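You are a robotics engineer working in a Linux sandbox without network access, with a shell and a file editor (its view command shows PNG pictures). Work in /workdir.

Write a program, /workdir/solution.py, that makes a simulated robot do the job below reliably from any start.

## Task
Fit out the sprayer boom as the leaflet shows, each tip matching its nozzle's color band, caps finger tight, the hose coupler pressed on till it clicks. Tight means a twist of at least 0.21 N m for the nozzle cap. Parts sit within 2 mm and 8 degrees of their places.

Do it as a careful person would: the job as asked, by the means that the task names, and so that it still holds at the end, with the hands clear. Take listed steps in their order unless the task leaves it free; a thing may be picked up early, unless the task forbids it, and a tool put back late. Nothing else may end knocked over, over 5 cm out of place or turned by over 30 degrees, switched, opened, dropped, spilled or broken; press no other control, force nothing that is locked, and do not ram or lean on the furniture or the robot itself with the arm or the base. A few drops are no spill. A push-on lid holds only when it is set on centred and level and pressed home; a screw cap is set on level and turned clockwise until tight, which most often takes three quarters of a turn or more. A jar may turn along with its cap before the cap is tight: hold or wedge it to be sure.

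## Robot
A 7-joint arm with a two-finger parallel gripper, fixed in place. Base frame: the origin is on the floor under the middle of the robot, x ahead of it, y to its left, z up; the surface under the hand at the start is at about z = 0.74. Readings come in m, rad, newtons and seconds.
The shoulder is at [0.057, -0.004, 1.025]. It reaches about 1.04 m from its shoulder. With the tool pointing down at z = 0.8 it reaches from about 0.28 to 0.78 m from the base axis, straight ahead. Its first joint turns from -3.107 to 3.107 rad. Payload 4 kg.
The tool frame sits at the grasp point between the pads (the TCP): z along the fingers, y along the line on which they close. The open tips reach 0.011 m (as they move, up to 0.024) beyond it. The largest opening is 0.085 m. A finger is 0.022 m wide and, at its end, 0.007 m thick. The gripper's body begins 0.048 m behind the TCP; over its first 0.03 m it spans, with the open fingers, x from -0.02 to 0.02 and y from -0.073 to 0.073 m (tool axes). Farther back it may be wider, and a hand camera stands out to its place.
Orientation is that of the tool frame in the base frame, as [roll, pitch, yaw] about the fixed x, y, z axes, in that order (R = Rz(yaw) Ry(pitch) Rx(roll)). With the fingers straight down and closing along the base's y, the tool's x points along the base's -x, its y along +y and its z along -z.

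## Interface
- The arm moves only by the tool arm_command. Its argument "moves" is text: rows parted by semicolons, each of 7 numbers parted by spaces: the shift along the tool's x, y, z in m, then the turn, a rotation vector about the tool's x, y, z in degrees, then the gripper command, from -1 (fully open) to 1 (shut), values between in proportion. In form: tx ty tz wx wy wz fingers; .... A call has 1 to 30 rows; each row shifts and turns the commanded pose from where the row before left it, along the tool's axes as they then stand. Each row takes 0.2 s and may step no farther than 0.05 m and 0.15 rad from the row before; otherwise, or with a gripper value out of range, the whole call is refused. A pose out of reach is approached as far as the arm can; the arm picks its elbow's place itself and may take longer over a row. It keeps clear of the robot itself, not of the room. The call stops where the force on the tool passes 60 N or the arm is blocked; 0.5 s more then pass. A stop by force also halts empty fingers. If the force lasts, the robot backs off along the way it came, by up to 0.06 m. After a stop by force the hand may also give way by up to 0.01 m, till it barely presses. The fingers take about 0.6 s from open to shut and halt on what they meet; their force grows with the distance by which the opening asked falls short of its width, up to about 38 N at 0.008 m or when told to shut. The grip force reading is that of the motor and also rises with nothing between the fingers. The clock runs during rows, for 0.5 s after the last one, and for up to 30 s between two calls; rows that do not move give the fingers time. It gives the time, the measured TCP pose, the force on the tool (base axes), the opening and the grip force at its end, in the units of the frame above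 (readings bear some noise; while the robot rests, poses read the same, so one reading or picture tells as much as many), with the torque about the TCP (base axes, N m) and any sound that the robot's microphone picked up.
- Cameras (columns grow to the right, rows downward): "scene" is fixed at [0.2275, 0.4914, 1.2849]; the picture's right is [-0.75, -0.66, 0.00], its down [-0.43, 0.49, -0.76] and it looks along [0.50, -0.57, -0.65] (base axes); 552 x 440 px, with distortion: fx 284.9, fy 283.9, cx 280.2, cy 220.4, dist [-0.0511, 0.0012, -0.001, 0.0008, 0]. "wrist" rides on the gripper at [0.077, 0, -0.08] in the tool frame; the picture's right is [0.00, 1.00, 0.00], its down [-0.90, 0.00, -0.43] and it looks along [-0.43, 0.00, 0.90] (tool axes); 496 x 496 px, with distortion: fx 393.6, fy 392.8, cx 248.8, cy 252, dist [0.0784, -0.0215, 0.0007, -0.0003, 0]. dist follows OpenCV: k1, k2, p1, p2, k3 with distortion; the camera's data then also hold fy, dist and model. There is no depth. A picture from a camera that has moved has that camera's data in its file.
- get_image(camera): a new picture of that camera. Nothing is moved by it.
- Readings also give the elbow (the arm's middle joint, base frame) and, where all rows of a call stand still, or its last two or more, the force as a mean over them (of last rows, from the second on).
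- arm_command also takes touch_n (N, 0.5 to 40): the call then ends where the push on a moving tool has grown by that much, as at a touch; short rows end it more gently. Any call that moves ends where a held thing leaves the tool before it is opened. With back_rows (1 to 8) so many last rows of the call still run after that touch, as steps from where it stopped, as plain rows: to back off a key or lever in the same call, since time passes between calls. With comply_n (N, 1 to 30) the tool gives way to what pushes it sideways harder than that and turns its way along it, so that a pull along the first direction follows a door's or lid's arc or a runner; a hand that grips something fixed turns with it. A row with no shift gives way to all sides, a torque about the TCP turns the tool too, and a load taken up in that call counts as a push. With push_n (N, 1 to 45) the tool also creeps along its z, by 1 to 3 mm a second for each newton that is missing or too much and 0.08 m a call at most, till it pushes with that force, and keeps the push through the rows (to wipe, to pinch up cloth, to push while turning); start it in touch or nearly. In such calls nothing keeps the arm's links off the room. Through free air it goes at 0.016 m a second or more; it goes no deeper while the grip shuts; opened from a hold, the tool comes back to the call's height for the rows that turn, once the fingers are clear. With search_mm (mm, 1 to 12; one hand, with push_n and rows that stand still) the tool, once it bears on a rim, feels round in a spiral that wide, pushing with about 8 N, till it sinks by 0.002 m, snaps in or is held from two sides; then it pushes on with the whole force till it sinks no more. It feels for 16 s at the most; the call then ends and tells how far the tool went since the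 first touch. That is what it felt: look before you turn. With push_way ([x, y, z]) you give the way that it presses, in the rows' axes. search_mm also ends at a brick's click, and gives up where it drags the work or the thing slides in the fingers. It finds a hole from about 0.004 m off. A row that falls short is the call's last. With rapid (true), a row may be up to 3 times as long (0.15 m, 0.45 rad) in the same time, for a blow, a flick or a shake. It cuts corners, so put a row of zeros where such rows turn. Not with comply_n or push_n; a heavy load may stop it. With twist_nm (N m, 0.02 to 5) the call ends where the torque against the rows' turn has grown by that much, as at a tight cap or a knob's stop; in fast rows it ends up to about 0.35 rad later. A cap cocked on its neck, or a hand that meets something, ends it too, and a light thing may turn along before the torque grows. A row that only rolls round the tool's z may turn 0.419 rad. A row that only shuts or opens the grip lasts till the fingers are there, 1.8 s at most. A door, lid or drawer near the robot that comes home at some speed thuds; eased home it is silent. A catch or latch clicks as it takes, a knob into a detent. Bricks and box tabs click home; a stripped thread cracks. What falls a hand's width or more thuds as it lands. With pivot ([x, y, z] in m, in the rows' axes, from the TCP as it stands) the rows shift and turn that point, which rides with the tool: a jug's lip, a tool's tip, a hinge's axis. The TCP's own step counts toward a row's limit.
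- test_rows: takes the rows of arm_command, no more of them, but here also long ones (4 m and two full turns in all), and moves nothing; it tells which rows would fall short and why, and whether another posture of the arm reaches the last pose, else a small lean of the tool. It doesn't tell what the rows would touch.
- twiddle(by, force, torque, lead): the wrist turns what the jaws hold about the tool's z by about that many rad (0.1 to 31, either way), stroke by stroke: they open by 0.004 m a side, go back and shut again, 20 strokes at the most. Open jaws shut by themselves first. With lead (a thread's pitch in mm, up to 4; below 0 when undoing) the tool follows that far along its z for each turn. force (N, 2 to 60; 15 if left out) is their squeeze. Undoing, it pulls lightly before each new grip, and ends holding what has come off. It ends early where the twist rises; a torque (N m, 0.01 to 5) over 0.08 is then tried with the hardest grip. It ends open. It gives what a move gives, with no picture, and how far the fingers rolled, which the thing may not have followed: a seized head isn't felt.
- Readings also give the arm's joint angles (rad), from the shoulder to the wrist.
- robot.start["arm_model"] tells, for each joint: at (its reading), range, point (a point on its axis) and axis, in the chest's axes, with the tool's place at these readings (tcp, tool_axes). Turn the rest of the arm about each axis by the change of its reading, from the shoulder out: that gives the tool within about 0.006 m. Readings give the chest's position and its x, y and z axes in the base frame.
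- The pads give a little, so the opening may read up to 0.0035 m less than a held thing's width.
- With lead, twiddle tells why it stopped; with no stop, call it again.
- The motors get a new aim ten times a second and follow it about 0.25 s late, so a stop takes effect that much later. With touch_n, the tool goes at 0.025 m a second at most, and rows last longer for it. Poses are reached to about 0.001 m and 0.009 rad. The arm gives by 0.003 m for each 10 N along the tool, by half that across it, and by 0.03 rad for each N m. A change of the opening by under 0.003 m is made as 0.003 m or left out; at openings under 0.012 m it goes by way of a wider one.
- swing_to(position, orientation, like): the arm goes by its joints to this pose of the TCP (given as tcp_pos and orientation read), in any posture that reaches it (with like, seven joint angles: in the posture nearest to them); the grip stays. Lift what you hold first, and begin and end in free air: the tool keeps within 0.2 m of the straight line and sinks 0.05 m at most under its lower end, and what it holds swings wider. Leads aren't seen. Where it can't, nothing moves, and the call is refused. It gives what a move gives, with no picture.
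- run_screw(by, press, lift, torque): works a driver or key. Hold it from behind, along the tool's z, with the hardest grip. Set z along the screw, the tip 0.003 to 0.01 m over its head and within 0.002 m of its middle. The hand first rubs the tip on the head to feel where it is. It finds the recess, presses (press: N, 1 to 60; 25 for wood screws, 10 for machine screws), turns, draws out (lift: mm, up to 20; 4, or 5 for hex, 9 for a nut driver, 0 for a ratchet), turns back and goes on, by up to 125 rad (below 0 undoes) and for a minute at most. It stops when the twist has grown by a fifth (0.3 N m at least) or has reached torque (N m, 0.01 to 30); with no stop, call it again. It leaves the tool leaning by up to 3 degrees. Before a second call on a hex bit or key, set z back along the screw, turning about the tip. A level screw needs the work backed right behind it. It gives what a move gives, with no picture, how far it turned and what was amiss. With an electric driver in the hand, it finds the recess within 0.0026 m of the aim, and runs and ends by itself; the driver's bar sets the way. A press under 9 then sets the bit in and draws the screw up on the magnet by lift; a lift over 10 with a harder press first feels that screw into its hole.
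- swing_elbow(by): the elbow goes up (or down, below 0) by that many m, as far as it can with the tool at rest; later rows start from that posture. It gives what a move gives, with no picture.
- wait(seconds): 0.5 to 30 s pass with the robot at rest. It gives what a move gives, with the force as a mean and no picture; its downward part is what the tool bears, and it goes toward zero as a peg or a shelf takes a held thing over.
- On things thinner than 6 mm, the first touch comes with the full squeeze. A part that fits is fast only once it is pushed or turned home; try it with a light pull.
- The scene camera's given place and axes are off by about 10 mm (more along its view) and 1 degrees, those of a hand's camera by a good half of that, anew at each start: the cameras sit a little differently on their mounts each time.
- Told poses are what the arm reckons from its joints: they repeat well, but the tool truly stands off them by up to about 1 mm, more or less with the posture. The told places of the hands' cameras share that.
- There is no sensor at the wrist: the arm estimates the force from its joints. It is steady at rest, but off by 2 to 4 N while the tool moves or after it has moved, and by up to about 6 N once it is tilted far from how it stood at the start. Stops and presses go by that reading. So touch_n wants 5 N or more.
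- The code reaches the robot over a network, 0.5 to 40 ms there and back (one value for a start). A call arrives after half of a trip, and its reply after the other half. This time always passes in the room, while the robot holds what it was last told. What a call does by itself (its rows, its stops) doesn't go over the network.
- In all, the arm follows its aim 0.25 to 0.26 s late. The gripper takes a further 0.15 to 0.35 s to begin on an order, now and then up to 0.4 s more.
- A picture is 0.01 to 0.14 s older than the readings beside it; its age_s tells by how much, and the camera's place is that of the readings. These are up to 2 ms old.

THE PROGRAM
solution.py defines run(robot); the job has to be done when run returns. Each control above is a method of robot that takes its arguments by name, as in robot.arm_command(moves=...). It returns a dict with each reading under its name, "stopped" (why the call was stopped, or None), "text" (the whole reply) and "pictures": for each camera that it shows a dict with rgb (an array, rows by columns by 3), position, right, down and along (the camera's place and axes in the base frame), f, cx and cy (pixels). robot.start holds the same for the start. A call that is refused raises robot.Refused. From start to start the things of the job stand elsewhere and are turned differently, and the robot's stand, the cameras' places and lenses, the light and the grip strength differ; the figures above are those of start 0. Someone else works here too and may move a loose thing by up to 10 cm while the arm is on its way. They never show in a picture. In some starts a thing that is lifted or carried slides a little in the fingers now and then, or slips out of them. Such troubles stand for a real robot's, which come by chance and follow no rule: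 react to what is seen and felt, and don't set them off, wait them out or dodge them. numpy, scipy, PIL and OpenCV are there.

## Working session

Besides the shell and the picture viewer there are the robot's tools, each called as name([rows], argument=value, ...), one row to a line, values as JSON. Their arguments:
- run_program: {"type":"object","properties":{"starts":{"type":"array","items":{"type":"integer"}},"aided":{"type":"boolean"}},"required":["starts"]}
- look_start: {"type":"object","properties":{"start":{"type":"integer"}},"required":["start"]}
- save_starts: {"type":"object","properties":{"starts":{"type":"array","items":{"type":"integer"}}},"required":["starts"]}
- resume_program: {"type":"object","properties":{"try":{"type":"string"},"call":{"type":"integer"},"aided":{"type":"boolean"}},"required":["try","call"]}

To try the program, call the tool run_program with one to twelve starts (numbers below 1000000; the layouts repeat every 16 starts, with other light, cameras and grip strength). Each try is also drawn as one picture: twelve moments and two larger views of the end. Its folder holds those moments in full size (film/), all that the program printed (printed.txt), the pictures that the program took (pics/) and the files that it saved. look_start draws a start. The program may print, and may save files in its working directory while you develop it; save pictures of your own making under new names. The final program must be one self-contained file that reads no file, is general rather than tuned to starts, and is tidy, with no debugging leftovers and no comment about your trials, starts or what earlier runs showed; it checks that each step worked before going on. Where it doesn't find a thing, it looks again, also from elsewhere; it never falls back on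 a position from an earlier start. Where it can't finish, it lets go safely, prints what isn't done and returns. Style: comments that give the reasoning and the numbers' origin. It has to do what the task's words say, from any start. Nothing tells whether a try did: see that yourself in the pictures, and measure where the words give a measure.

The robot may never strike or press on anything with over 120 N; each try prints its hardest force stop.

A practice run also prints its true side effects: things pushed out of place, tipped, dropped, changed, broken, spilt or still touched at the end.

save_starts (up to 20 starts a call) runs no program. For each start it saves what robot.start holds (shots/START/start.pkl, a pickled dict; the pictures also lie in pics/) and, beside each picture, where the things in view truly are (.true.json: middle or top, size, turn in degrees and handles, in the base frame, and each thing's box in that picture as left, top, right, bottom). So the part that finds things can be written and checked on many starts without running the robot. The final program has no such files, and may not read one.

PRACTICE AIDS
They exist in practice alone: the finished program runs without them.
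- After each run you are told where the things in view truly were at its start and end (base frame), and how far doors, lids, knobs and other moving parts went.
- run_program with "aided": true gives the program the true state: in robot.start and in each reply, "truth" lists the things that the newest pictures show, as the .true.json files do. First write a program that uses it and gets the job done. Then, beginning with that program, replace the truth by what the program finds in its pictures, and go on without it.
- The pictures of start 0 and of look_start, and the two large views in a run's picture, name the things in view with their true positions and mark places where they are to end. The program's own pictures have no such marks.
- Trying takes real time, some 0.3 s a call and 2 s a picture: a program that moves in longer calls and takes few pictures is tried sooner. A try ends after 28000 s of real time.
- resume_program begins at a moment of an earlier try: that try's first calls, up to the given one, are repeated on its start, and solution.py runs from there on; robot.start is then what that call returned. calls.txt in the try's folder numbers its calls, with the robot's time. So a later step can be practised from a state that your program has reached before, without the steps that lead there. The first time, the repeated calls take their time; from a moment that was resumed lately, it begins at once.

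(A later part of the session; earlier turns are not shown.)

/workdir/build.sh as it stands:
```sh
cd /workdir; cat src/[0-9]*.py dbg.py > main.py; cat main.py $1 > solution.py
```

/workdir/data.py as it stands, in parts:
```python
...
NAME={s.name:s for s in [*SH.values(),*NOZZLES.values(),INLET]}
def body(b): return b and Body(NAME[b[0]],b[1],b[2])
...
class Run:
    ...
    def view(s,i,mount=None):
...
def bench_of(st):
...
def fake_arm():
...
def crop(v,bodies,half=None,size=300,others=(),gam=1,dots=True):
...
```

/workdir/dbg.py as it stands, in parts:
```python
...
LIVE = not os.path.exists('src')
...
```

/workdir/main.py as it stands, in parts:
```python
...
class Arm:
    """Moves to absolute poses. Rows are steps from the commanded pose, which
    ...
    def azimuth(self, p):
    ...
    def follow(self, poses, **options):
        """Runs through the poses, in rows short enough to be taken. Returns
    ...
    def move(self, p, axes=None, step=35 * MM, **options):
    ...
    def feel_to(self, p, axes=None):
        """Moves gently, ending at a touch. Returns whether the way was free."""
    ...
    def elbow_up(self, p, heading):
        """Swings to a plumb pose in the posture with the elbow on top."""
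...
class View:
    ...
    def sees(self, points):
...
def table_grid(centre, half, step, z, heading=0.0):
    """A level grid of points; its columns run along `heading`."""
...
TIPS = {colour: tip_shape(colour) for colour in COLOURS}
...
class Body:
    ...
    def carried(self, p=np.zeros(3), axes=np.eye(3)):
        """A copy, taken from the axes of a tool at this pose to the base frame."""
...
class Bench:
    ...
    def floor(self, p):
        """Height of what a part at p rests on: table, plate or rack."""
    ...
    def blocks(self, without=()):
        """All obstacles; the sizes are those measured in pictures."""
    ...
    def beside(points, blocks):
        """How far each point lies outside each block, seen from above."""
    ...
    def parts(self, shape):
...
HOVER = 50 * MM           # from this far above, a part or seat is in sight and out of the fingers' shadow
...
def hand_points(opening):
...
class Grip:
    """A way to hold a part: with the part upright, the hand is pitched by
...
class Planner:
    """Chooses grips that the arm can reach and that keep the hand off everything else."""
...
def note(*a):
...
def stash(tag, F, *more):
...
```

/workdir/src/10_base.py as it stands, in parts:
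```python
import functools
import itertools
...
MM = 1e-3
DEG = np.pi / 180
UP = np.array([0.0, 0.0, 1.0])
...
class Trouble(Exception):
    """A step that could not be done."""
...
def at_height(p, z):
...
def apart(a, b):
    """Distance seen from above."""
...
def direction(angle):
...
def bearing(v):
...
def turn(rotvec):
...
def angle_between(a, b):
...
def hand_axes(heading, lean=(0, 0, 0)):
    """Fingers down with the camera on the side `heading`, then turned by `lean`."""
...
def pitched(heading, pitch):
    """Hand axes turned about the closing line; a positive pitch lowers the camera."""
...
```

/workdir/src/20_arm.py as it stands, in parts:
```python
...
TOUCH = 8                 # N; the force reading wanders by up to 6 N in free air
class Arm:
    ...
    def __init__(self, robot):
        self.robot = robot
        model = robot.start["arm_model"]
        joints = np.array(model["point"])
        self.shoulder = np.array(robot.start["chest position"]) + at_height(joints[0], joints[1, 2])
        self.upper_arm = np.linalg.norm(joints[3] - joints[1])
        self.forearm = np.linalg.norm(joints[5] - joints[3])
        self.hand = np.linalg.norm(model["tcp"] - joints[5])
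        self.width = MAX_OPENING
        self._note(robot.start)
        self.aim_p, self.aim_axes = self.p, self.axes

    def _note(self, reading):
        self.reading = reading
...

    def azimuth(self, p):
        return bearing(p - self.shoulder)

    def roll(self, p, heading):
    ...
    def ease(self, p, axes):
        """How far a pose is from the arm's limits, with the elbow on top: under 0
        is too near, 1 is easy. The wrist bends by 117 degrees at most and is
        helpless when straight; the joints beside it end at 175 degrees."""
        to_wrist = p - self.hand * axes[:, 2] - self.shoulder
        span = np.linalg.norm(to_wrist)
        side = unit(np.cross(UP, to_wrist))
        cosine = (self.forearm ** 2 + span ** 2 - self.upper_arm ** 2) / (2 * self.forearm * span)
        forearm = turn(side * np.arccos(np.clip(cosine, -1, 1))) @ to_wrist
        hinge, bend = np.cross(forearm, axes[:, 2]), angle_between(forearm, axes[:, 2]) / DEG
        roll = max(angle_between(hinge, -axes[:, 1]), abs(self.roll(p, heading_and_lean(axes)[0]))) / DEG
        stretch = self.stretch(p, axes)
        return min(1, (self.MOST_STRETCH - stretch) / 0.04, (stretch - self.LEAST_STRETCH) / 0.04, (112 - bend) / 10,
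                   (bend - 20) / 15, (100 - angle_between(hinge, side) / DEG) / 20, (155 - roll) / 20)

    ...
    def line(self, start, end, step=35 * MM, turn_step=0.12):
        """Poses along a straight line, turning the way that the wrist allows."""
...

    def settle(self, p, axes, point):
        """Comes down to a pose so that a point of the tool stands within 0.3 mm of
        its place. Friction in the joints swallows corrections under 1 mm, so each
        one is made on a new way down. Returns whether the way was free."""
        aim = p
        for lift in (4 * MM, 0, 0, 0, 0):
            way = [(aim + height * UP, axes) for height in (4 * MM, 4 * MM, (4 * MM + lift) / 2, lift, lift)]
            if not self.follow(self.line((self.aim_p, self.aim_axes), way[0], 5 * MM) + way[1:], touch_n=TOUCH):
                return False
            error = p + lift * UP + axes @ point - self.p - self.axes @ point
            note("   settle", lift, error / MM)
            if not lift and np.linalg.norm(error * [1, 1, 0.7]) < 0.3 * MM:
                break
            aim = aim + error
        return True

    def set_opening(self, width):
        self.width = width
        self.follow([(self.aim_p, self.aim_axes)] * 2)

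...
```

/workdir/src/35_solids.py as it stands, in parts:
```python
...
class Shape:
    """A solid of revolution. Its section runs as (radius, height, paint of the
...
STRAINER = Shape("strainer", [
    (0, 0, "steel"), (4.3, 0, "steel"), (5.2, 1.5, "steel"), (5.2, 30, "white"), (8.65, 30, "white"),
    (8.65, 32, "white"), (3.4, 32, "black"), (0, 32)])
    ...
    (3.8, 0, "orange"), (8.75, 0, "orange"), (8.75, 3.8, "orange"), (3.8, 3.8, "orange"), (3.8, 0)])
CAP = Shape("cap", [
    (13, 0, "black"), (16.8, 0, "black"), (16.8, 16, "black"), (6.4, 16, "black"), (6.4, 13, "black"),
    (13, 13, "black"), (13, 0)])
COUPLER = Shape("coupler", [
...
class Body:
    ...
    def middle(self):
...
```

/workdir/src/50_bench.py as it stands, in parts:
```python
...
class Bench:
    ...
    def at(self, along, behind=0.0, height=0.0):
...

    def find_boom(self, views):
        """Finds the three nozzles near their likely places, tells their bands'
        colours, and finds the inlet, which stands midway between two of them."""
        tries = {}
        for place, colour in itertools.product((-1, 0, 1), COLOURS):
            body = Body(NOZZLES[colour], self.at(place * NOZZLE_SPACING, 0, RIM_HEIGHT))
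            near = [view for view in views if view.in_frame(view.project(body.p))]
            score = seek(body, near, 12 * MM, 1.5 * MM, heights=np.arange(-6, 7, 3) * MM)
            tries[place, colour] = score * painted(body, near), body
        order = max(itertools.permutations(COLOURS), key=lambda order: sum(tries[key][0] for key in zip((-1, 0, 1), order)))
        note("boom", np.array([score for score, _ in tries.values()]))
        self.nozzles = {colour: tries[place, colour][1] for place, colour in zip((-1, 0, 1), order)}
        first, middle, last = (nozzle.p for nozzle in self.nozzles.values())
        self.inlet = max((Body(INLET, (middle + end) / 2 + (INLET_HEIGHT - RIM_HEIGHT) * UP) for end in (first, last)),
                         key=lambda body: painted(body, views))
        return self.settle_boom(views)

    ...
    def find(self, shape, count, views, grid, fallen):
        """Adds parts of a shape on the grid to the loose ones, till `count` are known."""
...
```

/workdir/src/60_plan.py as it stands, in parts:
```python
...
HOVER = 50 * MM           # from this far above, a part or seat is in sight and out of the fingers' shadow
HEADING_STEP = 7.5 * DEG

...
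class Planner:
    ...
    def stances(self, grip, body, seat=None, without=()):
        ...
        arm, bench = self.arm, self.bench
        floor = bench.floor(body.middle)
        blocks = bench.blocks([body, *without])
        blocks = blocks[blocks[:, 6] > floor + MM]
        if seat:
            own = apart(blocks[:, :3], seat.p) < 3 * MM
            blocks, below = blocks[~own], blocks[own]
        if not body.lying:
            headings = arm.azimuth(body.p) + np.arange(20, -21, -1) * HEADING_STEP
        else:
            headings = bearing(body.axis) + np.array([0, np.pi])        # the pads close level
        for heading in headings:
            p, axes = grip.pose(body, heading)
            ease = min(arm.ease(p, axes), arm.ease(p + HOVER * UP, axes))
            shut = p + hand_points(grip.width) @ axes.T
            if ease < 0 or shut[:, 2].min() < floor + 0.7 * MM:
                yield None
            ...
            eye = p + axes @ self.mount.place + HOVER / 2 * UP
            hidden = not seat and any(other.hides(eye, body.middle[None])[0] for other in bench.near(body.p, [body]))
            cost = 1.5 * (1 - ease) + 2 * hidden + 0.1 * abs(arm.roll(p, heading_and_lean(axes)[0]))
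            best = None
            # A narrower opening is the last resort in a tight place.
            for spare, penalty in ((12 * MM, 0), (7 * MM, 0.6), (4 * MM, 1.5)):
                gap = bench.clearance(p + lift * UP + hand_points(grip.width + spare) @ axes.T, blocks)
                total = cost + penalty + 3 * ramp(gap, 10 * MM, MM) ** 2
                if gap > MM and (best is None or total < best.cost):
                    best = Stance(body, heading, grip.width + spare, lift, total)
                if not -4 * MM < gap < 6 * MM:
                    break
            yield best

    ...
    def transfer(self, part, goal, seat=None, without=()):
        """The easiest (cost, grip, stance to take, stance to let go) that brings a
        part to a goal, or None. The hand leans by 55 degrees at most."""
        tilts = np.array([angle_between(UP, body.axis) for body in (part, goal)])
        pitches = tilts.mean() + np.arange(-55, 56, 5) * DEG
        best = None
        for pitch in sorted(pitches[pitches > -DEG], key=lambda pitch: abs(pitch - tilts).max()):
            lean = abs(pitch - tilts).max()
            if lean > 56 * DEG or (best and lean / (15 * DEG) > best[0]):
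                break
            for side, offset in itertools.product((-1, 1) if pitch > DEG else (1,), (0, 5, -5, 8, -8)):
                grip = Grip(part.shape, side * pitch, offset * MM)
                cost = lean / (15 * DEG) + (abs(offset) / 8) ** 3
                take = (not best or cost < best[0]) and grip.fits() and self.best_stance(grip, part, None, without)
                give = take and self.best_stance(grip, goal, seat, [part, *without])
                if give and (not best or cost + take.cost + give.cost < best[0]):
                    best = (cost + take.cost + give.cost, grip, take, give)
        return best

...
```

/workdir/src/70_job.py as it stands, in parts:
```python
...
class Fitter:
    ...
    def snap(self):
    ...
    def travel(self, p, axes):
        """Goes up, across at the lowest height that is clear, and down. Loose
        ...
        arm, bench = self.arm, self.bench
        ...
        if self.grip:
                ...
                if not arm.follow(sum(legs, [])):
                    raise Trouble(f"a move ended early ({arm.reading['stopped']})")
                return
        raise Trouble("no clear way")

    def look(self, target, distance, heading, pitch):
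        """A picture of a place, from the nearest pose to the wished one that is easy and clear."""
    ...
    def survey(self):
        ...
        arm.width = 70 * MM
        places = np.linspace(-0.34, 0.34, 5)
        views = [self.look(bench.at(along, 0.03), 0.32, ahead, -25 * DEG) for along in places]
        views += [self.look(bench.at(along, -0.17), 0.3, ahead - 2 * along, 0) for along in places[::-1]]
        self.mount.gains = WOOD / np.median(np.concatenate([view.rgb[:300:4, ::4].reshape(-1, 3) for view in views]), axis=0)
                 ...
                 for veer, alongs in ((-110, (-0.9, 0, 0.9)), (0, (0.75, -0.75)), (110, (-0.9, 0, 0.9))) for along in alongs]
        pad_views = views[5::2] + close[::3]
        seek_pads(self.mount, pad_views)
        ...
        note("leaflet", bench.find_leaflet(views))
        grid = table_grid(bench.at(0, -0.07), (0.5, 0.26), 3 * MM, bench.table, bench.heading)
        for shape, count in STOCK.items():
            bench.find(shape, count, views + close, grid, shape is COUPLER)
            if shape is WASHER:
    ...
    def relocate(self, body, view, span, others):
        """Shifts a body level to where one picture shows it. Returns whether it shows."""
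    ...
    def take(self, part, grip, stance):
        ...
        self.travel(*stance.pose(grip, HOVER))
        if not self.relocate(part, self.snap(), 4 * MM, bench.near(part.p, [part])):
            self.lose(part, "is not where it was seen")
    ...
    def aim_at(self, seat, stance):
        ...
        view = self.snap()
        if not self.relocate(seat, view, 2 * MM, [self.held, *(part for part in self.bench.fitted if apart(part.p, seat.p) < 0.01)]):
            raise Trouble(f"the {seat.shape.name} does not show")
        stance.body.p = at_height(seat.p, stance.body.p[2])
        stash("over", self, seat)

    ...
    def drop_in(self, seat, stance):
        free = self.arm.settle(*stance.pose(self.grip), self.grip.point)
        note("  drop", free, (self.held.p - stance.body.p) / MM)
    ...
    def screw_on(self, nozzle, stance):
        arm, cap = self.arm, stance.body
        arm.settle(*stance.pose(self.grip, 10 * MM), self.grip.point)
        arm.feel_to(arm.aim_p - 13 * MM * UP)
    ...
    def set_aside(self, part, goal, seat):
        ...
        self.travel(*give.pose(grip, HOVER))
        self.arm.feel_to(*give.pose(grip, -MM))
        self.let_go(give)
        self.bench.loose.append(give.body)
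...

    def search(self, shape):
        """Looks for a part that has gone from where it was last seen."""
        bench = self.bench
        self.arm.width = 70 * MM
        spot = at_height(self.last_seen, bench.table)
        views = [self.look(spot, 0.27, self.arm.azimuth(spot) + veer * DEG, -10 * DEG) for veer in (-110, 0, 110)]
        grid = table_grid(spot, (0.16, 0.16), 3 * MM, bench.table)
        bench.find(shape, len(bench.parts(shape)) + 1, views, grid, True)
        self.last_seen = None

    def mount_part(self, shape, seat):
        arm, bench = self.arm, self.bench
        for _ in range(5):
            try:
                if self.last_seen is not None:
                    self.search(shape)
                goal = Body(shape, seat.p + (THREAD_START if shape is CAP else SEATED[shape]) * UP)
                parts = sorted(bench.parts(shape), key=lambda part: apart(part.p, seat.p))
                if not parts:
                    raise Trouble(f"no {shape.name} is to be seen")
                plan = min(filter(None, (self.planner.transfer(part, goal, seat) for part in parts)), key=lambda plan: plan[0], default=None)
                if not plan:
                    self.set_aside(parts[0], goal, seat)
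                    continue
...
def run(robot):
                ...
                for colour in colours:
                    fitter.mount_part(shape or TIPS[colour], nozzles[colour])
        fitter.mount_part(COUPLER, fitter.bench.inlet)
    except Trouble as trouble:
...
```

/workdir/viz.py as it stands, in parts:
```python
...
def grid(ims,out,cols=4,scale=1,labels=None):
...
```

```bash
cd /workdir; grep -v "^find\|STOP.*torque" runs/018_start0/log.txt | sed -n '6,75p' | sed -E 's/([0-9]\.[0-9][0-9])[0-9]+/\1/g; s/ +/ /g' | cut -c1-140; echo ...; tail -32 runs/018_start0/log.txt | grep -v settle | sed -E 's/([0-9]\.[0-9][0-9])[0-9]+/\1/g; s/ +/ /g' | cut -c1-140
```

```text
strainer -> red nozzle cost 0.33 pitch 5 off 0.00 [0.50 0.01 0.74 ] 0.00 0.00 lift 11.96
 relocate 18 strainer 0.89 [-0.22 -0.31 0. ]
 settle 0.00 [-0.92 0.14 0.78]
 settle 0 [-0.02 0.14 -0.11]
 opening 17.20 17.50 [-0.10 -0.13 0.12]
 relocate 22 red nozzle 0.68 [-0.05 0.26 0. ]
 settle 0.00 [-0.77 0.63 -0.00]
 settle 0 [-0.09 -0.02 0.19]
 drop True [ 0.31 0.01 11.77]
washer -> red nozzle cost 0.35 pitch 5 off 0.00 [0.51 0.27 0.76 ] 0.02 0.00 lift 7.17
 relocate 25 washer 0.76 [0.18 0.26 0. ]
 settle 0.00 [-0.91 0.53 -0.11]
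 settle 0 [-0.31 -0.56 -0.11]
 settle 0 [ 0.08 0.73 -0.21]
 settle 0 [ 0.58 -0.46 0.48]
 settle 0 [-0.51 0.53 0.28]
 opening 17.20 14.90 [-0.00 -0.73 -0.28 ]
 relocate 29 red nozzle 0.69 [-0.07 -0.35 0. ]
 settle 0.00 [-0.50 0.80 -0.79]
 settle 0 [ 0.03 -0.67 0.29]
 settle 0 [0.33 0.42 0.29]
 settle 0 [-0.70 0.00 0.50]
 settle 0 [ 0.53 -0.67 -0.40]
 drop True [-0.52 0.68 7.57]
red tip -> red nozzle cost 0.33 pitch 5 off 0.00 [0.44 0.16 0.74 ] 0.00 0.00 lift 0.00
 relocate 32 red tip 0.98 [-0.54 -0.06 0. ]
 settle 0.00 [-0.38 0.95 0.65]
 settle 0 [-0.38 -0.24 0.15]
 settle 0 [ 0.31 0.05 -0.44]
 settle 0 [0.31 0.05 0.35]
 settle 0 [-0.08 -0.34 -0.14]
 opening 12.00 18.20 [-0.23 0.27 0.16]
 relocate 36 red nozzle 0.66 [0.02 0.29 0. ]
 settle 0.00 [-0.29 1.35 -0.37]
 settle 0 [ 0.20 0.15 -0.27]
 settle 0 [-0.61 -0.40 -0.17]
 settle 0 [ 0.20 0.05 -0.17]
 drop True [-0.17 -0.03 0.17 ]
cap -> red nozzle cost 0.66 pitch 10 off 0.00 [ 0.42 -0.02 0.74 ] 0.00 0.00 lift 0.00
 relocate 39 cap 0.60 [0.17 0.21 0. ]
 settle 0.00 [-0.52 1.00 0.50]
 settle 0 [-0.12 0.00 0.10]
 opening 32.80 37.20 [-0.18 0.06 -0.07]
 relocate 43 red nozzle 0.74 [0.03 0.17 0. ]
 settle 0.00 [-0.40 1.60 -0.65]
 settle 0 [ 0.19 -0.59 0.34]
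 settle 0 [-0.40 0.40 -0.25]
 settle 0 [0.69 0.00 0.24]
 settle 0 [-0.30 0.30 0.34]
 cap set [ 0.47 -0.44 0.95] [-1.1 -2.3 6.7]
 stroke -10.00 41
 settle 0.00 [ 0.08 0.97 -0.58]
 settle 0 [-0.61 0.27 0.21]
 settle 0 [ 0.58 -0.22 0.61]
 settle 0 [-0.01 0.27 -0.58]
 settle 0 [-0.11 -0.32 0.21]
 turns 0.83 0 [3.9 2.4 0.6] 32.80 [0.89, 1.14, 1.04, 0.92, -0.78, 1.55, -2.24]
 turns 1.66 0 [1. 0.7 1. ] 32.40 [0.88, 1.14, 1.03, 0.92, -0.77, 1.55, -2.24]
 turns 2.50 0 [3.6 2.6 0. ] 32.40 [0.89, 1.14, 1.03, 0.93, -0.78, 1.55, -2.24]
 turns 3.01 1 [1. 0.6 0.4] 32.00 [0.90, 0.83, 0.64, 1.40, -0.47, 0.89, -0.29]
 turns 3.17 2 [-1.6 1.1 0.6] 32.00 [0.36, 0.89, -0.08, 1.14, -0.12, 1.12, 1.73]
strainer -> blue nozzle cost 0.33 pitch 5 off 0.00 [0.49 0.45 0.74 ] 0.00 0.00 lift 11.96
 relocate 45 strainer 0.89 [0.32 0.13 0. ]
 settle 0.00 [ 2.36 0.38 -0.01]
 settle 0 [-0.13 0.28 0.68]
 settle 0 [ 0.56 -0.11 0.08]
 settle 0 [-1.13 -0.11 -0.41]
 settle 0 [ 0.46 -0.21 -0.21]
 opening 17.20 17.40 [0.08 0.43 0.21]
 relocate 49 blue nozzle 0.88 [-0.04 -0.21 0. ]
...
 detour 100.00 0.00 0.49 [0.40 0.27 0.75] [-0.5 0.86 0. ]
 relocate 99 coupler 0.90 [ 0.08 -0.18 0. ]
 opening 30.80 37.40 [-0.21 0.21 0.23]
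coupler -> inlet cost 4.98 pitch 45 off 0.00 [0.40 0.27 0.75] 1.35 0.63 lift 0.00
 relocate 103 coupler 0.82 [-4.83 -5.34 0. ]
 opening 30.40 37.80 [-0.09 0.04 -0.04]
 relocate 107 inlet 0.85 [0.60 0.47 0. ]
 coupler set [-0.14 -1.28 2.32] [-3.4 2.3 13.6] None
 press [-0.14 -1.28 2.32] [-4.5 0.5 15.6] None
 press [-0.09 -1.31 2.32] [-5.1 0.6 17.3] None
 press [-0.09 -1.31 2.22] [-5.7 0.3 19.4] None
 press [-0.09 -1.31 2.22] [-7.5 -0.2 21.5] None
 press [-0.06 -1.26 2.24] [-8. -0.3 23.3] None
 press [-0.07 -1.35 2.24] [-10.3 -1.4 26. ] None
 press [-0.07 -1.35 2.14] [-10.6 -1.6 27.4] None
 press [-0.07 -1.35 2.14] [-13.3 -2.5 31.5] None
 press [-0.06 -1.28 2.16] [-13.7 -2.6 33.2] None
 press [-0.03 -1.24 2.08] [-14.3 -2.6 35.1] None
 press [-0.57 -1.35 1.19] [-15.5 -4.4 35.5] snap
```

```bash
cd /workdir && for s in 0 1 2 3; do grep "relocate\|TROUBLE" runs/018_start$s/log.txt | sed -E 's/([0-9]\.[0-9])[0-9]{2,4}( |\])/\1\2/2g; s/ +/ /g; s/relocate//; s/ 0\. \]/]/' | tr '\n' ';' ; echo; done; grep "^find cap" runs/018_start2/log.txt | head -5
```

```text
  18 strainer 0.894 [-0.2 -0.3];  22 red nozzle 0.689 [-0.0 0.2];  25 washer 0.768 [0.1 0.2];  29 red nozzle 0.694 [-0.0 -0.3];  32 red tip 0.984 [-0.5 -0.0];  36 red nozzle 0.664 [0.0 0.2];  39 cap 0.605 [0.1 0.2];  43 red nozzle 0.748 [0.0 0.1];  45 strainer 0.894 [0.3 0.1];  49 blue nozzle 0.888 [-0.0 -0.2];  52 strainer 0.802 [0.4 0.1];  56 yellow nozzle 0.847 [-0.1 0.0];  59 washer 0.842 [0.2 0.1];  63 blue nozzle 0.910 [0.0 0.2];  66 washer 0.877 [ 0.1 -0.0];  70 yellow nozzle 0.782 [ 0.3 -0.3];  73 blue tip 1.000 [0.0 0.4];  77 blue nozzle 0.857 [ 0.3 -0.1];  80 yellow tip 1.000 [-0.4 -0.5];  84 yellow nozzle 0.847 [-0.5 0.2];  87 cap 0.658 [-0.1 0.1];  91 blue nozzle 0.790 [-0.5 0.3];  93 cap 0.636 [-0.4 0.2];  97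 yellow nozzle 0.758 [ 0.1 -0.1];  99 coupler 0.903 [ 0.0 -0.1];  103 coupler 0.820 [-4.8 -5.3];  107 inlet 0.859 [0.6 0.4];
  18 strainer 0.000 [ 0. -3.6];TROUBLE the strainer is not where it was seen;  22 strainer 1.000 [0.1 0.3];  26 red nozzle 0.478 [ 0.0 -0.2];TROUBLE the red nozzle does not show;TROUBLE there is no way to take the strainer;TROUBLE there is no way to take the strainer;TROUBLE there is no way to take the strainer;
  18 strainer 0.762 [-0.2 -0.0];  22 red nozzle 0.672 [ 0.2 -0.0];  25 washer 0.804 [-0.2 -0.0];  29 red nozzle 0.737 [-0.0 0.1];  32 red tip 1.000 [0.4 0.5];  36 red nozzle 0.729 [-0.2 0.0];  39 cap 0.653 [ 0.5 -0.0];  43 red nozzle 0.661 [ 0.2 -0.1];  45 strainer 0.867 [-0.6 -0.1];  49 blue nozzle 0.805 [0.0 0.0];  52 strainer 0.833 [ 0.1 -0.3];  56 yellow nozzle 0.758 [0.1 0.0];  59 washer 0.857 [-0.2 -0.1];  63 blue nozzle 0.756 [ 0.0 -0.0];  66 washer 0.821 [ 0.0 -0.1];  70 yellow nozzle 0.689 [-0.1 -0.0];  73 blue tip 1.000 [-0.4 0.2];  77 blue nozzle 0.788 [-0.0 -0.0];  80 yellow tip 0.962 [-0.3 0.0];  84 yellow nozzle 0.689 [ 0.1 -0.2];  87 cap 0.600 [-0.0 0.0];  91 blue nozzle 0.832 [0.1 0.2];TROUBLE no cap is to be seen;TROUBLE no cap is to be seen;TROUBLE no cap is to be seen;TROUBLE no cap is to be seen;TROUBLE no cap is to be seen;
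  18 strainer 0.937 [ 0.3 -0.2];  22 red nozzle 0.454 [0.3 0.3];TROUBLE the red nozzle does not show;  26 strainer 0.952 [-0.0 0.0];  30 red nozzle 0.496 [0.1 0.3];TROUBLE the red nozzle does not show;  34 strainer 0.967 [-0.3 -0.0];  38 red nozzle 0.318 [-0.8 1.9];TROUBLE the red nozzle does not show;TROUBLE no strainer is to be seen;TROUBLE no strainer is to be seen;
find cap [0.4838 0.1134 0.7456] 0.767
find cap [ 0.4899 -0.1776  0.7456] 0.000
find cap [ 0.6939 -0.2045  0.7456] 0.704
find cap [0.3999 0.0054 0.7456] 0.000
find cap [ 0.529  -0.3396  0.7546] 0.000
```

```bash
cd /workdir && cat > exp_r.py <<'E'

def run(robot):
    arm=Arm(robot);arm.move(at_height(arm.p,1.1));arm.elbow_up(np.array([.45,.05,1.05]),0)
    pt=np.array([0,0,.02]);R={}
    for k,(p,ax) in enumerate(((np.array([.59,.2,.88]),hand_axes(.3)),(np.array([.66,.46,.88]),pitched(.6,-.3)))):
        arm.move(p+.05*UP,ax);out=direction(arm.azimuth(p));side=np.cross(UP,out)
        def pose(d,rv=0*UP):
            a=turn(rv)@ax;return p+d+ax@pt-a@pt,a
        for name,(d,rv,opt) in dict(lift=(4*MM*UP,0*UP,1),liftN=(4*MM*UP,0*UP,0),tilt=(3*MM*UP,(out+side)*DEG,1),tiltN=(3*MM*UP,(out+side)*DEG,0),diag=(4*MM*(UP+side),0*UP,1)).items():
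            for mode in ('same','ramp'):
                E=[]
                for i in range(8):
                    o=(side+out)*i*.3*MM*(mode=='ramp')
                    arm.follow([pose(o+s*d,s*rv) for s in (1,1,.5,0,0)],**({'touch_n':8} if opt else {}))
                    e=arm.p+arm.axes@pt-(p+o+ax@pt);E.append([e@out,e@side,e[2]])
                note(k,name,mode,' / '.join(' '.join(f'{x*1e4:.0f}' for x in c) for c in np.array(E).T))
E
sh build.sh exp_r.py
```

```text
(no output)
```

run_program(starts=[0], aided=true)

```text
start 0: the program ran to its end; ended at 259 s after 164 calls; force stops 0; side effects: none; picture: runs/019_start0/film.png
truly, at the start (base frame, m): nozzle strainer middle [0.416, 0.317, 0.756], turned -97.0 degrees; sealing washer middle [0.514, 0.279, 0.769], turned -94.0 degrees; red spray tip middle [0.446, 0.166, 0.748], turned 163.0 degrees; nozzle strainer middle [0.505, 0.018, 0.756], turned -42.0 degrees; sealing washer middle [0.511, 0.24, 0.769], turned -94.0 degrees; yellow spray tip middle [0.466, 0.094, 0.748], turned -65.0 degrees; nozzle strainer middle [0.5, 0.455, 0.756], turned -38.0 degrees; sealing washer middle [0.509, 0.2, 0.769], turned -94.0 degrees; blue spray tip middle [0.518, 0.076, 0.748], turned 118.0 degrees; nozzle cap middle [0.423, -0.03, 0.748], turned -149.0 degrees; nozzle cap middle [0.336, 0.036, 0.748], turned 30.0 degrees; nozzle cap middle [0.364, -0.036, 0.748], turned -162.0 degrees; hose coupler middle [0.402, 0.051, 0.755], turned -171.0 degrees; leaflet middle [0.768, 0.02, 0.873], turned -82.0 degrees; nozzle rack middle [0.515, 0.299, 0.756], turned -94.0 degrees
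truly, at the end (base frame, m): nozzle strainer middle [0.416, 0.317, 0.756], turned -97.0 degrees; sealing washer middle [0.514, 0.279, 0.769], turned -94.0 degrees; red spray tip middle [0.446, 0.166, 0.748], turned 163.0 degrees; nozzle strainer middle [0.505, 0.018, 0.756], turned -42.0 degrees; sealing washer middle [0.511, 0.24, 0.769], turned -94.0 degrees; yellow spray tip middle [0.466, 0.094, 0.748], turned -65.0 degrees; nozzle strainer middle [0.5, 0.455, 0.756], turned -38.0 degrees; sealing washer middle [0.509, 0.2, 0.769], turned -94.0 degrees; blue spray tip middle [0.518, 0.076, 0.748], turned 118.0 degrees; nozzle cap middle [0.423, -0.03, 0.748], turned -149.0 degrees; nozzle cap middle [0.336, 0.036, 0.748], turned 30.0 degrees; nozzle cap middle [0.364, -0.036, 0.748], turned -162.0 degrees; hose coupler middle [0.402, 0.051, 0.755], turned -171.0 degrees; nozzle rack middle [0.515, 0.299, 0.756], turned -94.0 degrees
```

```bash
cd /workdir && cat runs/019_start0/log.txt
```

```text
0 lift same 4 4 6 4 5 4 4 3 / -7 -7 -8 -8 -8 -8 -8 -7 / 8 10 13 10 10 6 6 11
0 lift ramp 5 9 6 7 6 -0 5 11 / -6 -7 -10 -6 -6 -9 -8 -7 / 12 4 9 10 7 7 10 5
0 liftN same 8 7 5 8 11 10 10 11 / -9 -9 -8 -7 -6 -6 -6 -5 / 11 6 7 14 9 7 8 8
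0 liftN ramp 8 8 7 5 1 3 5 7 / -5 -8 -7 -9 -12 -10 -8 -6 / 13 7 10 8 6 5 4 12
0 tilt same 8 6 6 5 3 7 4 3 / -11 -9 -15 -10 -12 -12 -5 -10 / 10 6 9 8 10 13 10 8
0 tilt ramp -0 5 -0 3 3 -1 7 2 / -10 -6 -7 -7 -5 -6 -10 -8 / 7 11 9 11 13 11 11 9
0 tiltN same 2 3 1 1 -1 -3 -4 2 / -4 -6 -6 -4 -5 -3 -2 1 / 10 8 12 11 12 6 14 10
0 tiltN ramp -3 -1 -4 -3 -4 -1 -2 -5 / -6 1 -3 -2 -1 -4 -0 -2 / 12 9 10 13 11 14 7 9
0 diag same -2 -7 -5 -1 -6 -7 -6 -6 / -2 -4 0 -0 -6 -1 -4 -1 / 13 6 15 9 12 11 12 13
0 diag ramp -5 -9 -12 -2 -8 -10 -15 -10 / -1 -6 -5 -3 -2 -3 -3 -2 / 8 12 11 13 15 13 12 11
1 lift same -13 -12 -12 -13 -7 -11 -9 -11 / 2 3 4 5 4 5 2 3 / 14 12 13 15 19 23 18 20
1 lift ramp -9 -10 -12 -16 -7 -9 -11 -5 / 3 1 -2 2 -2 3 -0 -1 / 16 20 19 13 12 14 16 15
1 liftN same -12 -12 -14 -10 -9 -5 -11 -12 / 1 1 -1 1 1 3 4 5 / 18 20 21 16 14 13 13 17
1 liftN ramp -10 -11 -9 -8 -9 -7 -10 -4 / 4 1 -1 -1 -1 -1 -4 -5 / 13 15 14 19 12 18 16 16
1 tilt same -11 -9 -9 -2 -6 -4 -6 -6 / 4 -1 -4 -2 -3 -6 -3 -4 / 18 23 15 21 24 23 28 33
1 tilt ramp -8 -3 -6 -11 -4 -8 -8 -4 / -10 -11 -8 -6 -5 -6 -6 -9 / 29 31 33 30 28 36 37 39
1 tiltN same -6 -8 -5 -11 -8 -1 -1 -5 / -10 -11 -11 -15 -15 -16 -14 -19 / 34 39 41 38 47 45 44 45
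1 tiltN ramp -6 -7 -0 -2 -10 -5 -12 -11 / -22 -15 -19 -18 -21 -20 -22 -21 / 46 51 44 54 54 50 53 52
1 diag same -6 -7 -5 -12 -15 -9 -7 -10 / -27 -21 -20 -26 -25 -27 -23 -25 / 53 51 55 60 57 60 59 59
1 diag ramp -11 -14 -11 -13 -17 -18 -16 -20 / -24 -25 -19 -17 -20 -25 -22 -20 / 58 61 59 60 62 61 69 67
```

```bash
cd /workdir && sh build.sh; cat > t4.py <<'E'
from data import *
ims=[]
for s,i,name in ((1,18,'strainer'),(1,26,'red'),(3,22,'red'),(3,38,'red'),(0,39,'cap'),(0,43,'red'),(0,36,'red'),(0,29,'red')):
    r=Run(f'018_start{s}');v=r.view(i);k=r.kept[i];B=bench_of(k)
    b=B.nozzles.get(name) or min(B.parts(NAME[name]),key=lambda b:apart(b.p,v.p));bs=[b]
    if k['held']: bs.append(body(k['held']).carried(v.p,v.axes))
    ims.append(crop(v,bs,38*MM,340,others=bs[1:],gam=.7))
grid(ims,'v/a.png',4)
r=Run('018_start2');B=bench_of(r.stash[0]);sp=np.array([.49,-.178,.746])
print([(i,bool(r.view(i).sees(sp[None])[0])) for i in range(18)])
E
python t4.py
```

```text
[(0, False), (1, False), (2, False), (3, False), (4, False), (5, False), (6, False), (7, False), (8, False), (9, True), (10, False), (11, False), (12, False), (13, False), (14, False), (15, False), (16, False), (17, False)]
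```

View /workdir/v/a.png

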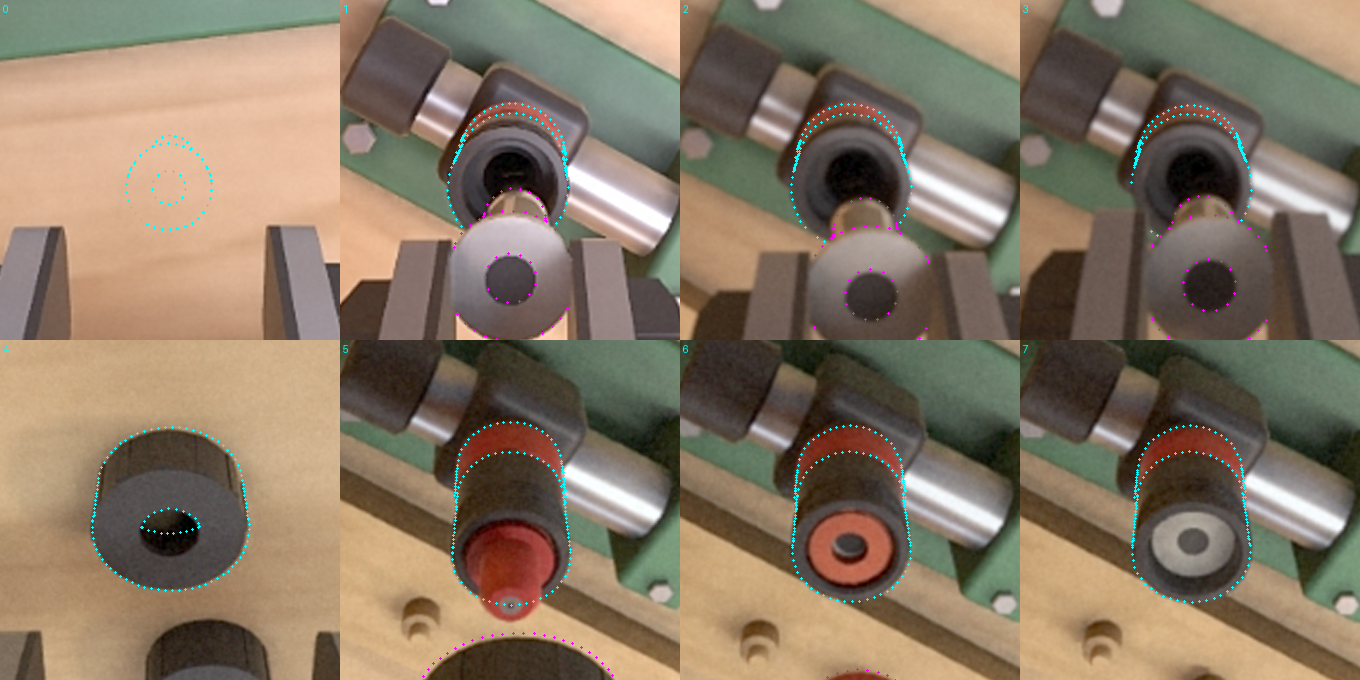

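```bash
cd /workdir && python - <<'E'
s=open('src/20_arm.py').read()
s=s.replace('''        is too near, 1 is easy. The wrist bends by 117 degrees at most and is
        helpless when straight; the joints beside it end at 175 degrees."""''','''        is too near, 1 is easy. The wrist bends by 117 degrees at most, and the
        joints beside it end at 175 degrees."""''')
s=s.replace('''@ to_wrist
        hinge, bend = np.cross(forearm, axes[:, 2]), angle_between(forearm, axes[:, 2]) / DEG
''','''@ to_wrist / span
        # Where the wrist is nearly straight, the elbow takes up a sideways lean.
        hinge, bend = np.cross(forearm, axes[:, 2]) + 0.3 * side, angle_between(forearm, axes[:, 2]) / DEG
''')
s=s.replace("(bend - 20) / 15, (100 - angle_between(hinge, side) / DEG) / 20","(75 - angle_between(hinge, side) / DEG) / 20")
i=s.index('    def settle');j=s.index('    def set_opening')
s=s[:i]+'''    def settle(self, p, axes, point, tolerance=0.5 * MM):
        """Comes down to a pose so that a point of the tool stands at its place.
        Friction in the joints swallows small corrections and scatters each
        landing by 0.25 mm, so it lands anew, corrected by half the error, till
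        one is near enough. Returns whether the way was free."""
        aim = p
        for count in range(12):
            lift = 0 if count else 4 * MM
            way = [(aim + height * UP, axes) for height in (4 * MM, 4 * MM, (4 * MM + lift) / 2, lift, lift)]
            if not self.follow(self.line((self.aim_p, self.aim_axes), way[0], 5 * MM) + way[1:], touch_n=TOUCH):
                return False
            error = p + lift * UP + axes @ point - self.p - self.axes @ point
            if count and np.linalg.norm(error * [1, 1, 0.7]) < tolerance + count * 0.03 * MM:
                break
            aim = aim + error * (0.5 if count else 1)
        note("   settle", count, error / MM)
        return True

'''+s[j:]
s=s.replace('''        self._note(robot.start)
        self.aim_p, self.aim_axes = self.p, self.axes
''','''        self._note(robot.start)
        self.aim_here()
''').replace("                self.aim_p, self.aim_axes = self.p, self.axes\n","                self.aim_here()\n").replace('''like]))
        self.aim_p, self.aim_axes = self.p, self.axes
''','''like]))
        self.aim_here()
''').replace('''    def azimuth(''','''    def aim_here(self):
        """Counts the next rows from the measured pose: a stop resets the commanded
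        pose, and over many calls it drifts."""
        self.aim_p, self.aim_axes = self.p, self.axes

    def azimuth(''')
open('src/20_arm.py','w').write(s)
s=open('src/35_solids.py').read()
s=s.replace('''CAP = Shape("cap", [
    (13, 0, "black"), (16.8, 0, "black"), (16.8, 16, "black"), (6.4, 16, "black"), (6.4, 13, "black"),
    (13, 13, "black"), (13, 0)])''','''CAP = Shape("cap", [(0, 0, "black"), (16.8, 0, "black"), (16.8, 16, "black"), (0, 16)])''')
open('src/35_solids.py','w').write(s)
E
sh build.sh; cat > t5.py <<'E'
from data import *
arm=fake_arm();r=Run(sys.argv[1]);B=bench_of(r.stash[0]);P=Planner(arm,B,r.mount)
part=min(B.parts(STRAINER),key=lambda b:abs((b.p-B.middle)@B.outward));F=np.stack([direction(B.heading),B.outward,UP],1)
print((part.p-B.middle)@F*1e3)
bl=B.blocks([part]);bl=bl[bl[:,6]>B.floor(part.middle)+MM]
for pitch in (0,-10,-20,-30,-40,-50,20,30,40):
    o=[]
    for off in (0,5,-5,8,-8):
        g=Grip(STRAINER,pitch*DEG,off*MM);res=[]
        for h in np.arange(0,360,5)*DEG:
            p,ax=g.pose(part,h);pts=p+hand_points(g.width+4*MM)@ax.T
            d=np.maximum(B.beside(pts,bl),pts[:,2:]-bl[:,6]);k=np.unravel_index(d.argmin(),d.shape)
            res.append((d.min()*1e3,arm.roll(p,h)/DEG,min(arm.ease(p,ax),arm.ease(p+HOVER*UP,ax)),*k))
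        o.append("%.1f r%.0f e%.1f p%d b%d"%max(res))
    print(pitch,' | '.join(o))
vs=[r.view(i) for i in range(18)];vs=sorted([v for v in vs if v.sees(part.middle[None])[0]],key=lambda v:np.linalg.norm(v.eye-part.p))[:4]
grid([crop(v,[part],40*MM,330,gam=.7) for v in vs],'v/a.png',4)
E
python t5.py 018_start1
```

```text
[-25.95 -17.88   8.  ]
0 -6.2 r6 e0.4 p14 b3 | -3.2 r6 e0.6 p14 b2 | -3.2 r186 e-1.6 p151 b2 | -0.7 r1 e0.7 p14 b1 | -0.7 r181 e-1.3 p151 b1
-10 -4.2 r6 e1.0 p13 b3 | -1.3 r-4 e1.0 p14 b2 | -4.6 r-159 e-1.2 p151 b3 | 0.3 r-9 e1.0 p161 b12 | -3.5 r196 e-2.1 p390 b13
-20 -3.0 r6 e1.0 p162 b12 | -1.1 r1 e1.0 p14 b3 | -4.2 r26 e1.0 p8 b3 | 0.6 r-4 e1.0 p13 b1 | -4.9 r26 e1.0 p161 b12
-30 -2.7 r6 e1.0 p161 b12 | -1.2 r1 e1.0 p14 b3 | -3.2 r26 e1.0 p7 b3 | 0.4 r-4 e1.0 p161 b12 | -3.5 r16 e1.0 p158 b12
-40 -2.3 r17 e1.0 p8 b2 | -1.2 r1 e1.0 p14 b3 | -2.1 r11 e1.0 p8 b3 | 0.2 r-4 e1.0 p161 b12 | -2.2 r11 e1.0 p162 b13
-50 -1.9 r12 e-2.4 p8 b2 | -0.8 r1 e-4.9 p161 b12 | -1.8 r11 e-2.2 p5 b2 | 0.4 r1 e-4.9 p13 b2 | -1.7 r11 e-2.2 p2 b1
20 -3.0 r186 e-1.6 p1 b12 | -4.2 r-154 e0.1 p157 b3 | -1.1 r181 e-1.3 p151 b3 | -4.9 r-154 e0.1 p0 b12 | 0.6 r176 e-1.1 p150 b1
30 -2.7 r186 e-1.6 p0 b12 | -3.2 r-154 e0.1 p156 b3 | -1.2 r181 e-1.3 p151 b3 | -3.5 r196 e-2.1 p3 b12 | 0.4 r176 e-1.1 p0 b12
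40 -2.3 r197 e-2.1 p157 b2 | -2.1 r191 e-1.8 p157 b3 | -1.2 r181 e-1.3 p151 b3 | -2.2 r191 e-1.8 p1 b13 | 0.2 r176 e-1.1 p0 b12
```

View /workdir/v/a.png

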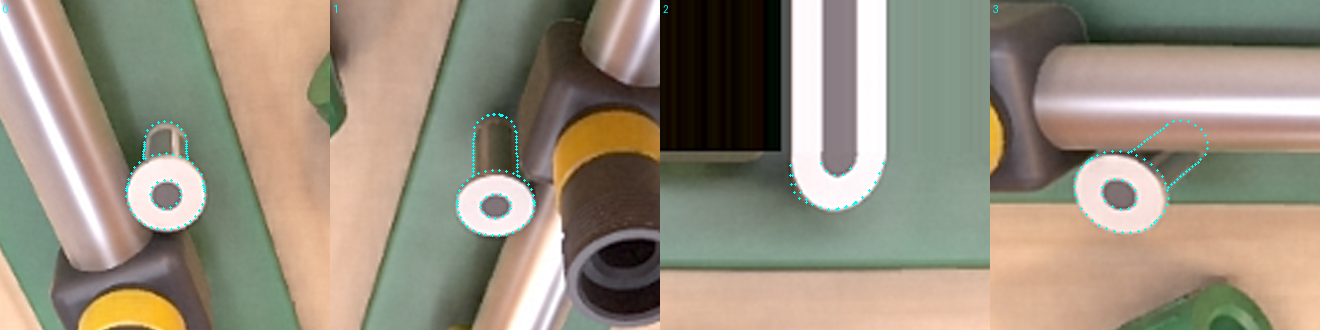

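```bash
cd /workdir && python - <<'E'
s=open('src/60_plan.py').read()
s=s.replace("HEADING_STEP = 7.5 * DEG","HEADING_STEP = 5 * DEG").replace("np.arange(20, -21, -1)","np.arange(30, -31, -1)")
s=s.replace("(0, 5, -5, 8, -8)","(0, 5, -5, 7.5, -7.5, 9.3, -9.3)")
s=s.replace("if gap > MM and","if gap > 0.7 * MM and")
open('src/60_plan.py','w').write(s)
s=open('src/70_job.py').read()
s=s.replace('''                    raise Trouble(f"a move ended early ({arm.reading['stopped']})")
''','''                    raise Trouble(f"a move ended early ({arm.reading['stopped']})")
                arm.aim_here()
''')
s=s.replace('''        places = np.linspace(-0.34, 0.34, 5)
''','').replace("for along in places]","for along in np.linspace(-0.35, 0.35, 6)]").replace("for along in places[::-1]]","for along in np.linspace(0.36, -0.36, 7)]")
s=s.replace("views[5::2]","views[7::2]")
s=s.replace('''        if not self.relocate(seat, view, 2 * MM, [self.held, *(part for part in self.bench.fitted if apart(part.p, seat.p) < 0.01)]):
            raise Trouble(f"the {seat.shape.name} does not show")
        stance.body.p = at_height(seat.p, stance.body.p[2])
''','''        seen = seat.carried()
        self.relocate(seen, view, 0, [self.held, *(part for part in self.bench.fitted if apart(part.p, seat.p) < 0.01)])
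        stance.body.p = at_height((seen if apart(seen.p, seat.p) < 1.5 * MM else seat).p, stance.body.p[2])
''')
s=s.replace("free = self.arm.settle(*stance.pose(self.grip), self.grip.point)","free = self.arm.settle(*stance.pose(self.grip), self.grip.point, 0.25 * MM)")
s=s.replace("arm.settle(*stance.pose(self.grip, 10 * MM), self.grip.point)","arm.settle(*stance.pose(self.grip, 10 * MM), self.grip.point, 0.3 * MM)")
s=s.replace("        self.arm.feel_to(*give.pose(grip, -MM))\n","        self.arm.settle(*give.pose(grip), grip.point)\n")
s=s.replace("self.snap(), 4 * MM, bench.near","self.snap(), 6 * MM, bench.near")
i=s.index("    def search(");j=s.index("    def mount_part")
s=s[:i]+'''    def search(self, shape):
        """Looks for a missing part: around where it was last seen, then all over the bench."""
        bench = self.bench
        count = len(bench.parts(shape)) + 1
        spot = at_height(self.last_seen, bench.table)
        azimuth, ahead = self.arm.azimuth(spot), bearing(bench.outward)
        rounds = [([(spot, azimuth + veer * DEG) for veer in (-110, 0, 110)], 0.16),
                  ([(spot + 0.14 * direction(azimuth + k * 60 * DEG), azimuth) for k in range(6)], 0.3),
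                  ([(bench.at(side * along, behind), ahead + side * 50 * DEG) for side, behind in ((1, 0.05), (-1, -0.12), (1, -0.26))
                    for along in np.linspace(-0.45, 0.45, 7)], 1.0)]
        self.arm.width, self.last_seen = 70 * MM, None
        views = []
        for looks, span in rounds:
            for target, heading in looks:
                with contextlib.suppress(Trouble):
                    views.append(self.look(target, 0.27, heading, -10 * DEG))
            grid = table_grid(spot, (span, span), 3 * MM, bench.table) if span < 1 else bench.grid()
            bench.find(shape, count, views, grid, True)
            if len(bench.parts(shape)) >= count:
                stash("found", self, bench.loose[-1])
                return

'''+s[j:]
s=s.replace('''        grid = table_grid(bench.at(0, -0.07), (0.5, 0.26), 3 * MM, bench.table, bench.heading)
''','').replace("views + close, grid,","views + close, bench.grid(),")
s=s.replace('''                    fitter.mount_part(shape or TIPS[colour], nozzles[colour])
''','''                    with contextlib.suppress(Trouble):
                        fitter.mount_part(shape or TIPS[colour], nozzles[colour])
''')
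open('src/70_job.py','w').write(s)
s=open('src/50_bench.py').read()
s=s.replace('''    def find_boom''','''    def grid(self):
        return table_grid(self.at(0, -0.08), (0.54, 0.3), 3 * MM, self.table, self.heading)

    def find_boom''')
open('src/50_bench.py','w').write(s)
E
sed -i 's/^import functools/import contextlib\nimport functools/' src/10_base.py
cat >> dbg.py <<'E'
def print(*a, file=None):
    import builtins
    if file or not LIVE: builtins.print(*a, file=file)
    else: note("PRINT", *a)
E
sh build.sh
```

```text
(no output)
```

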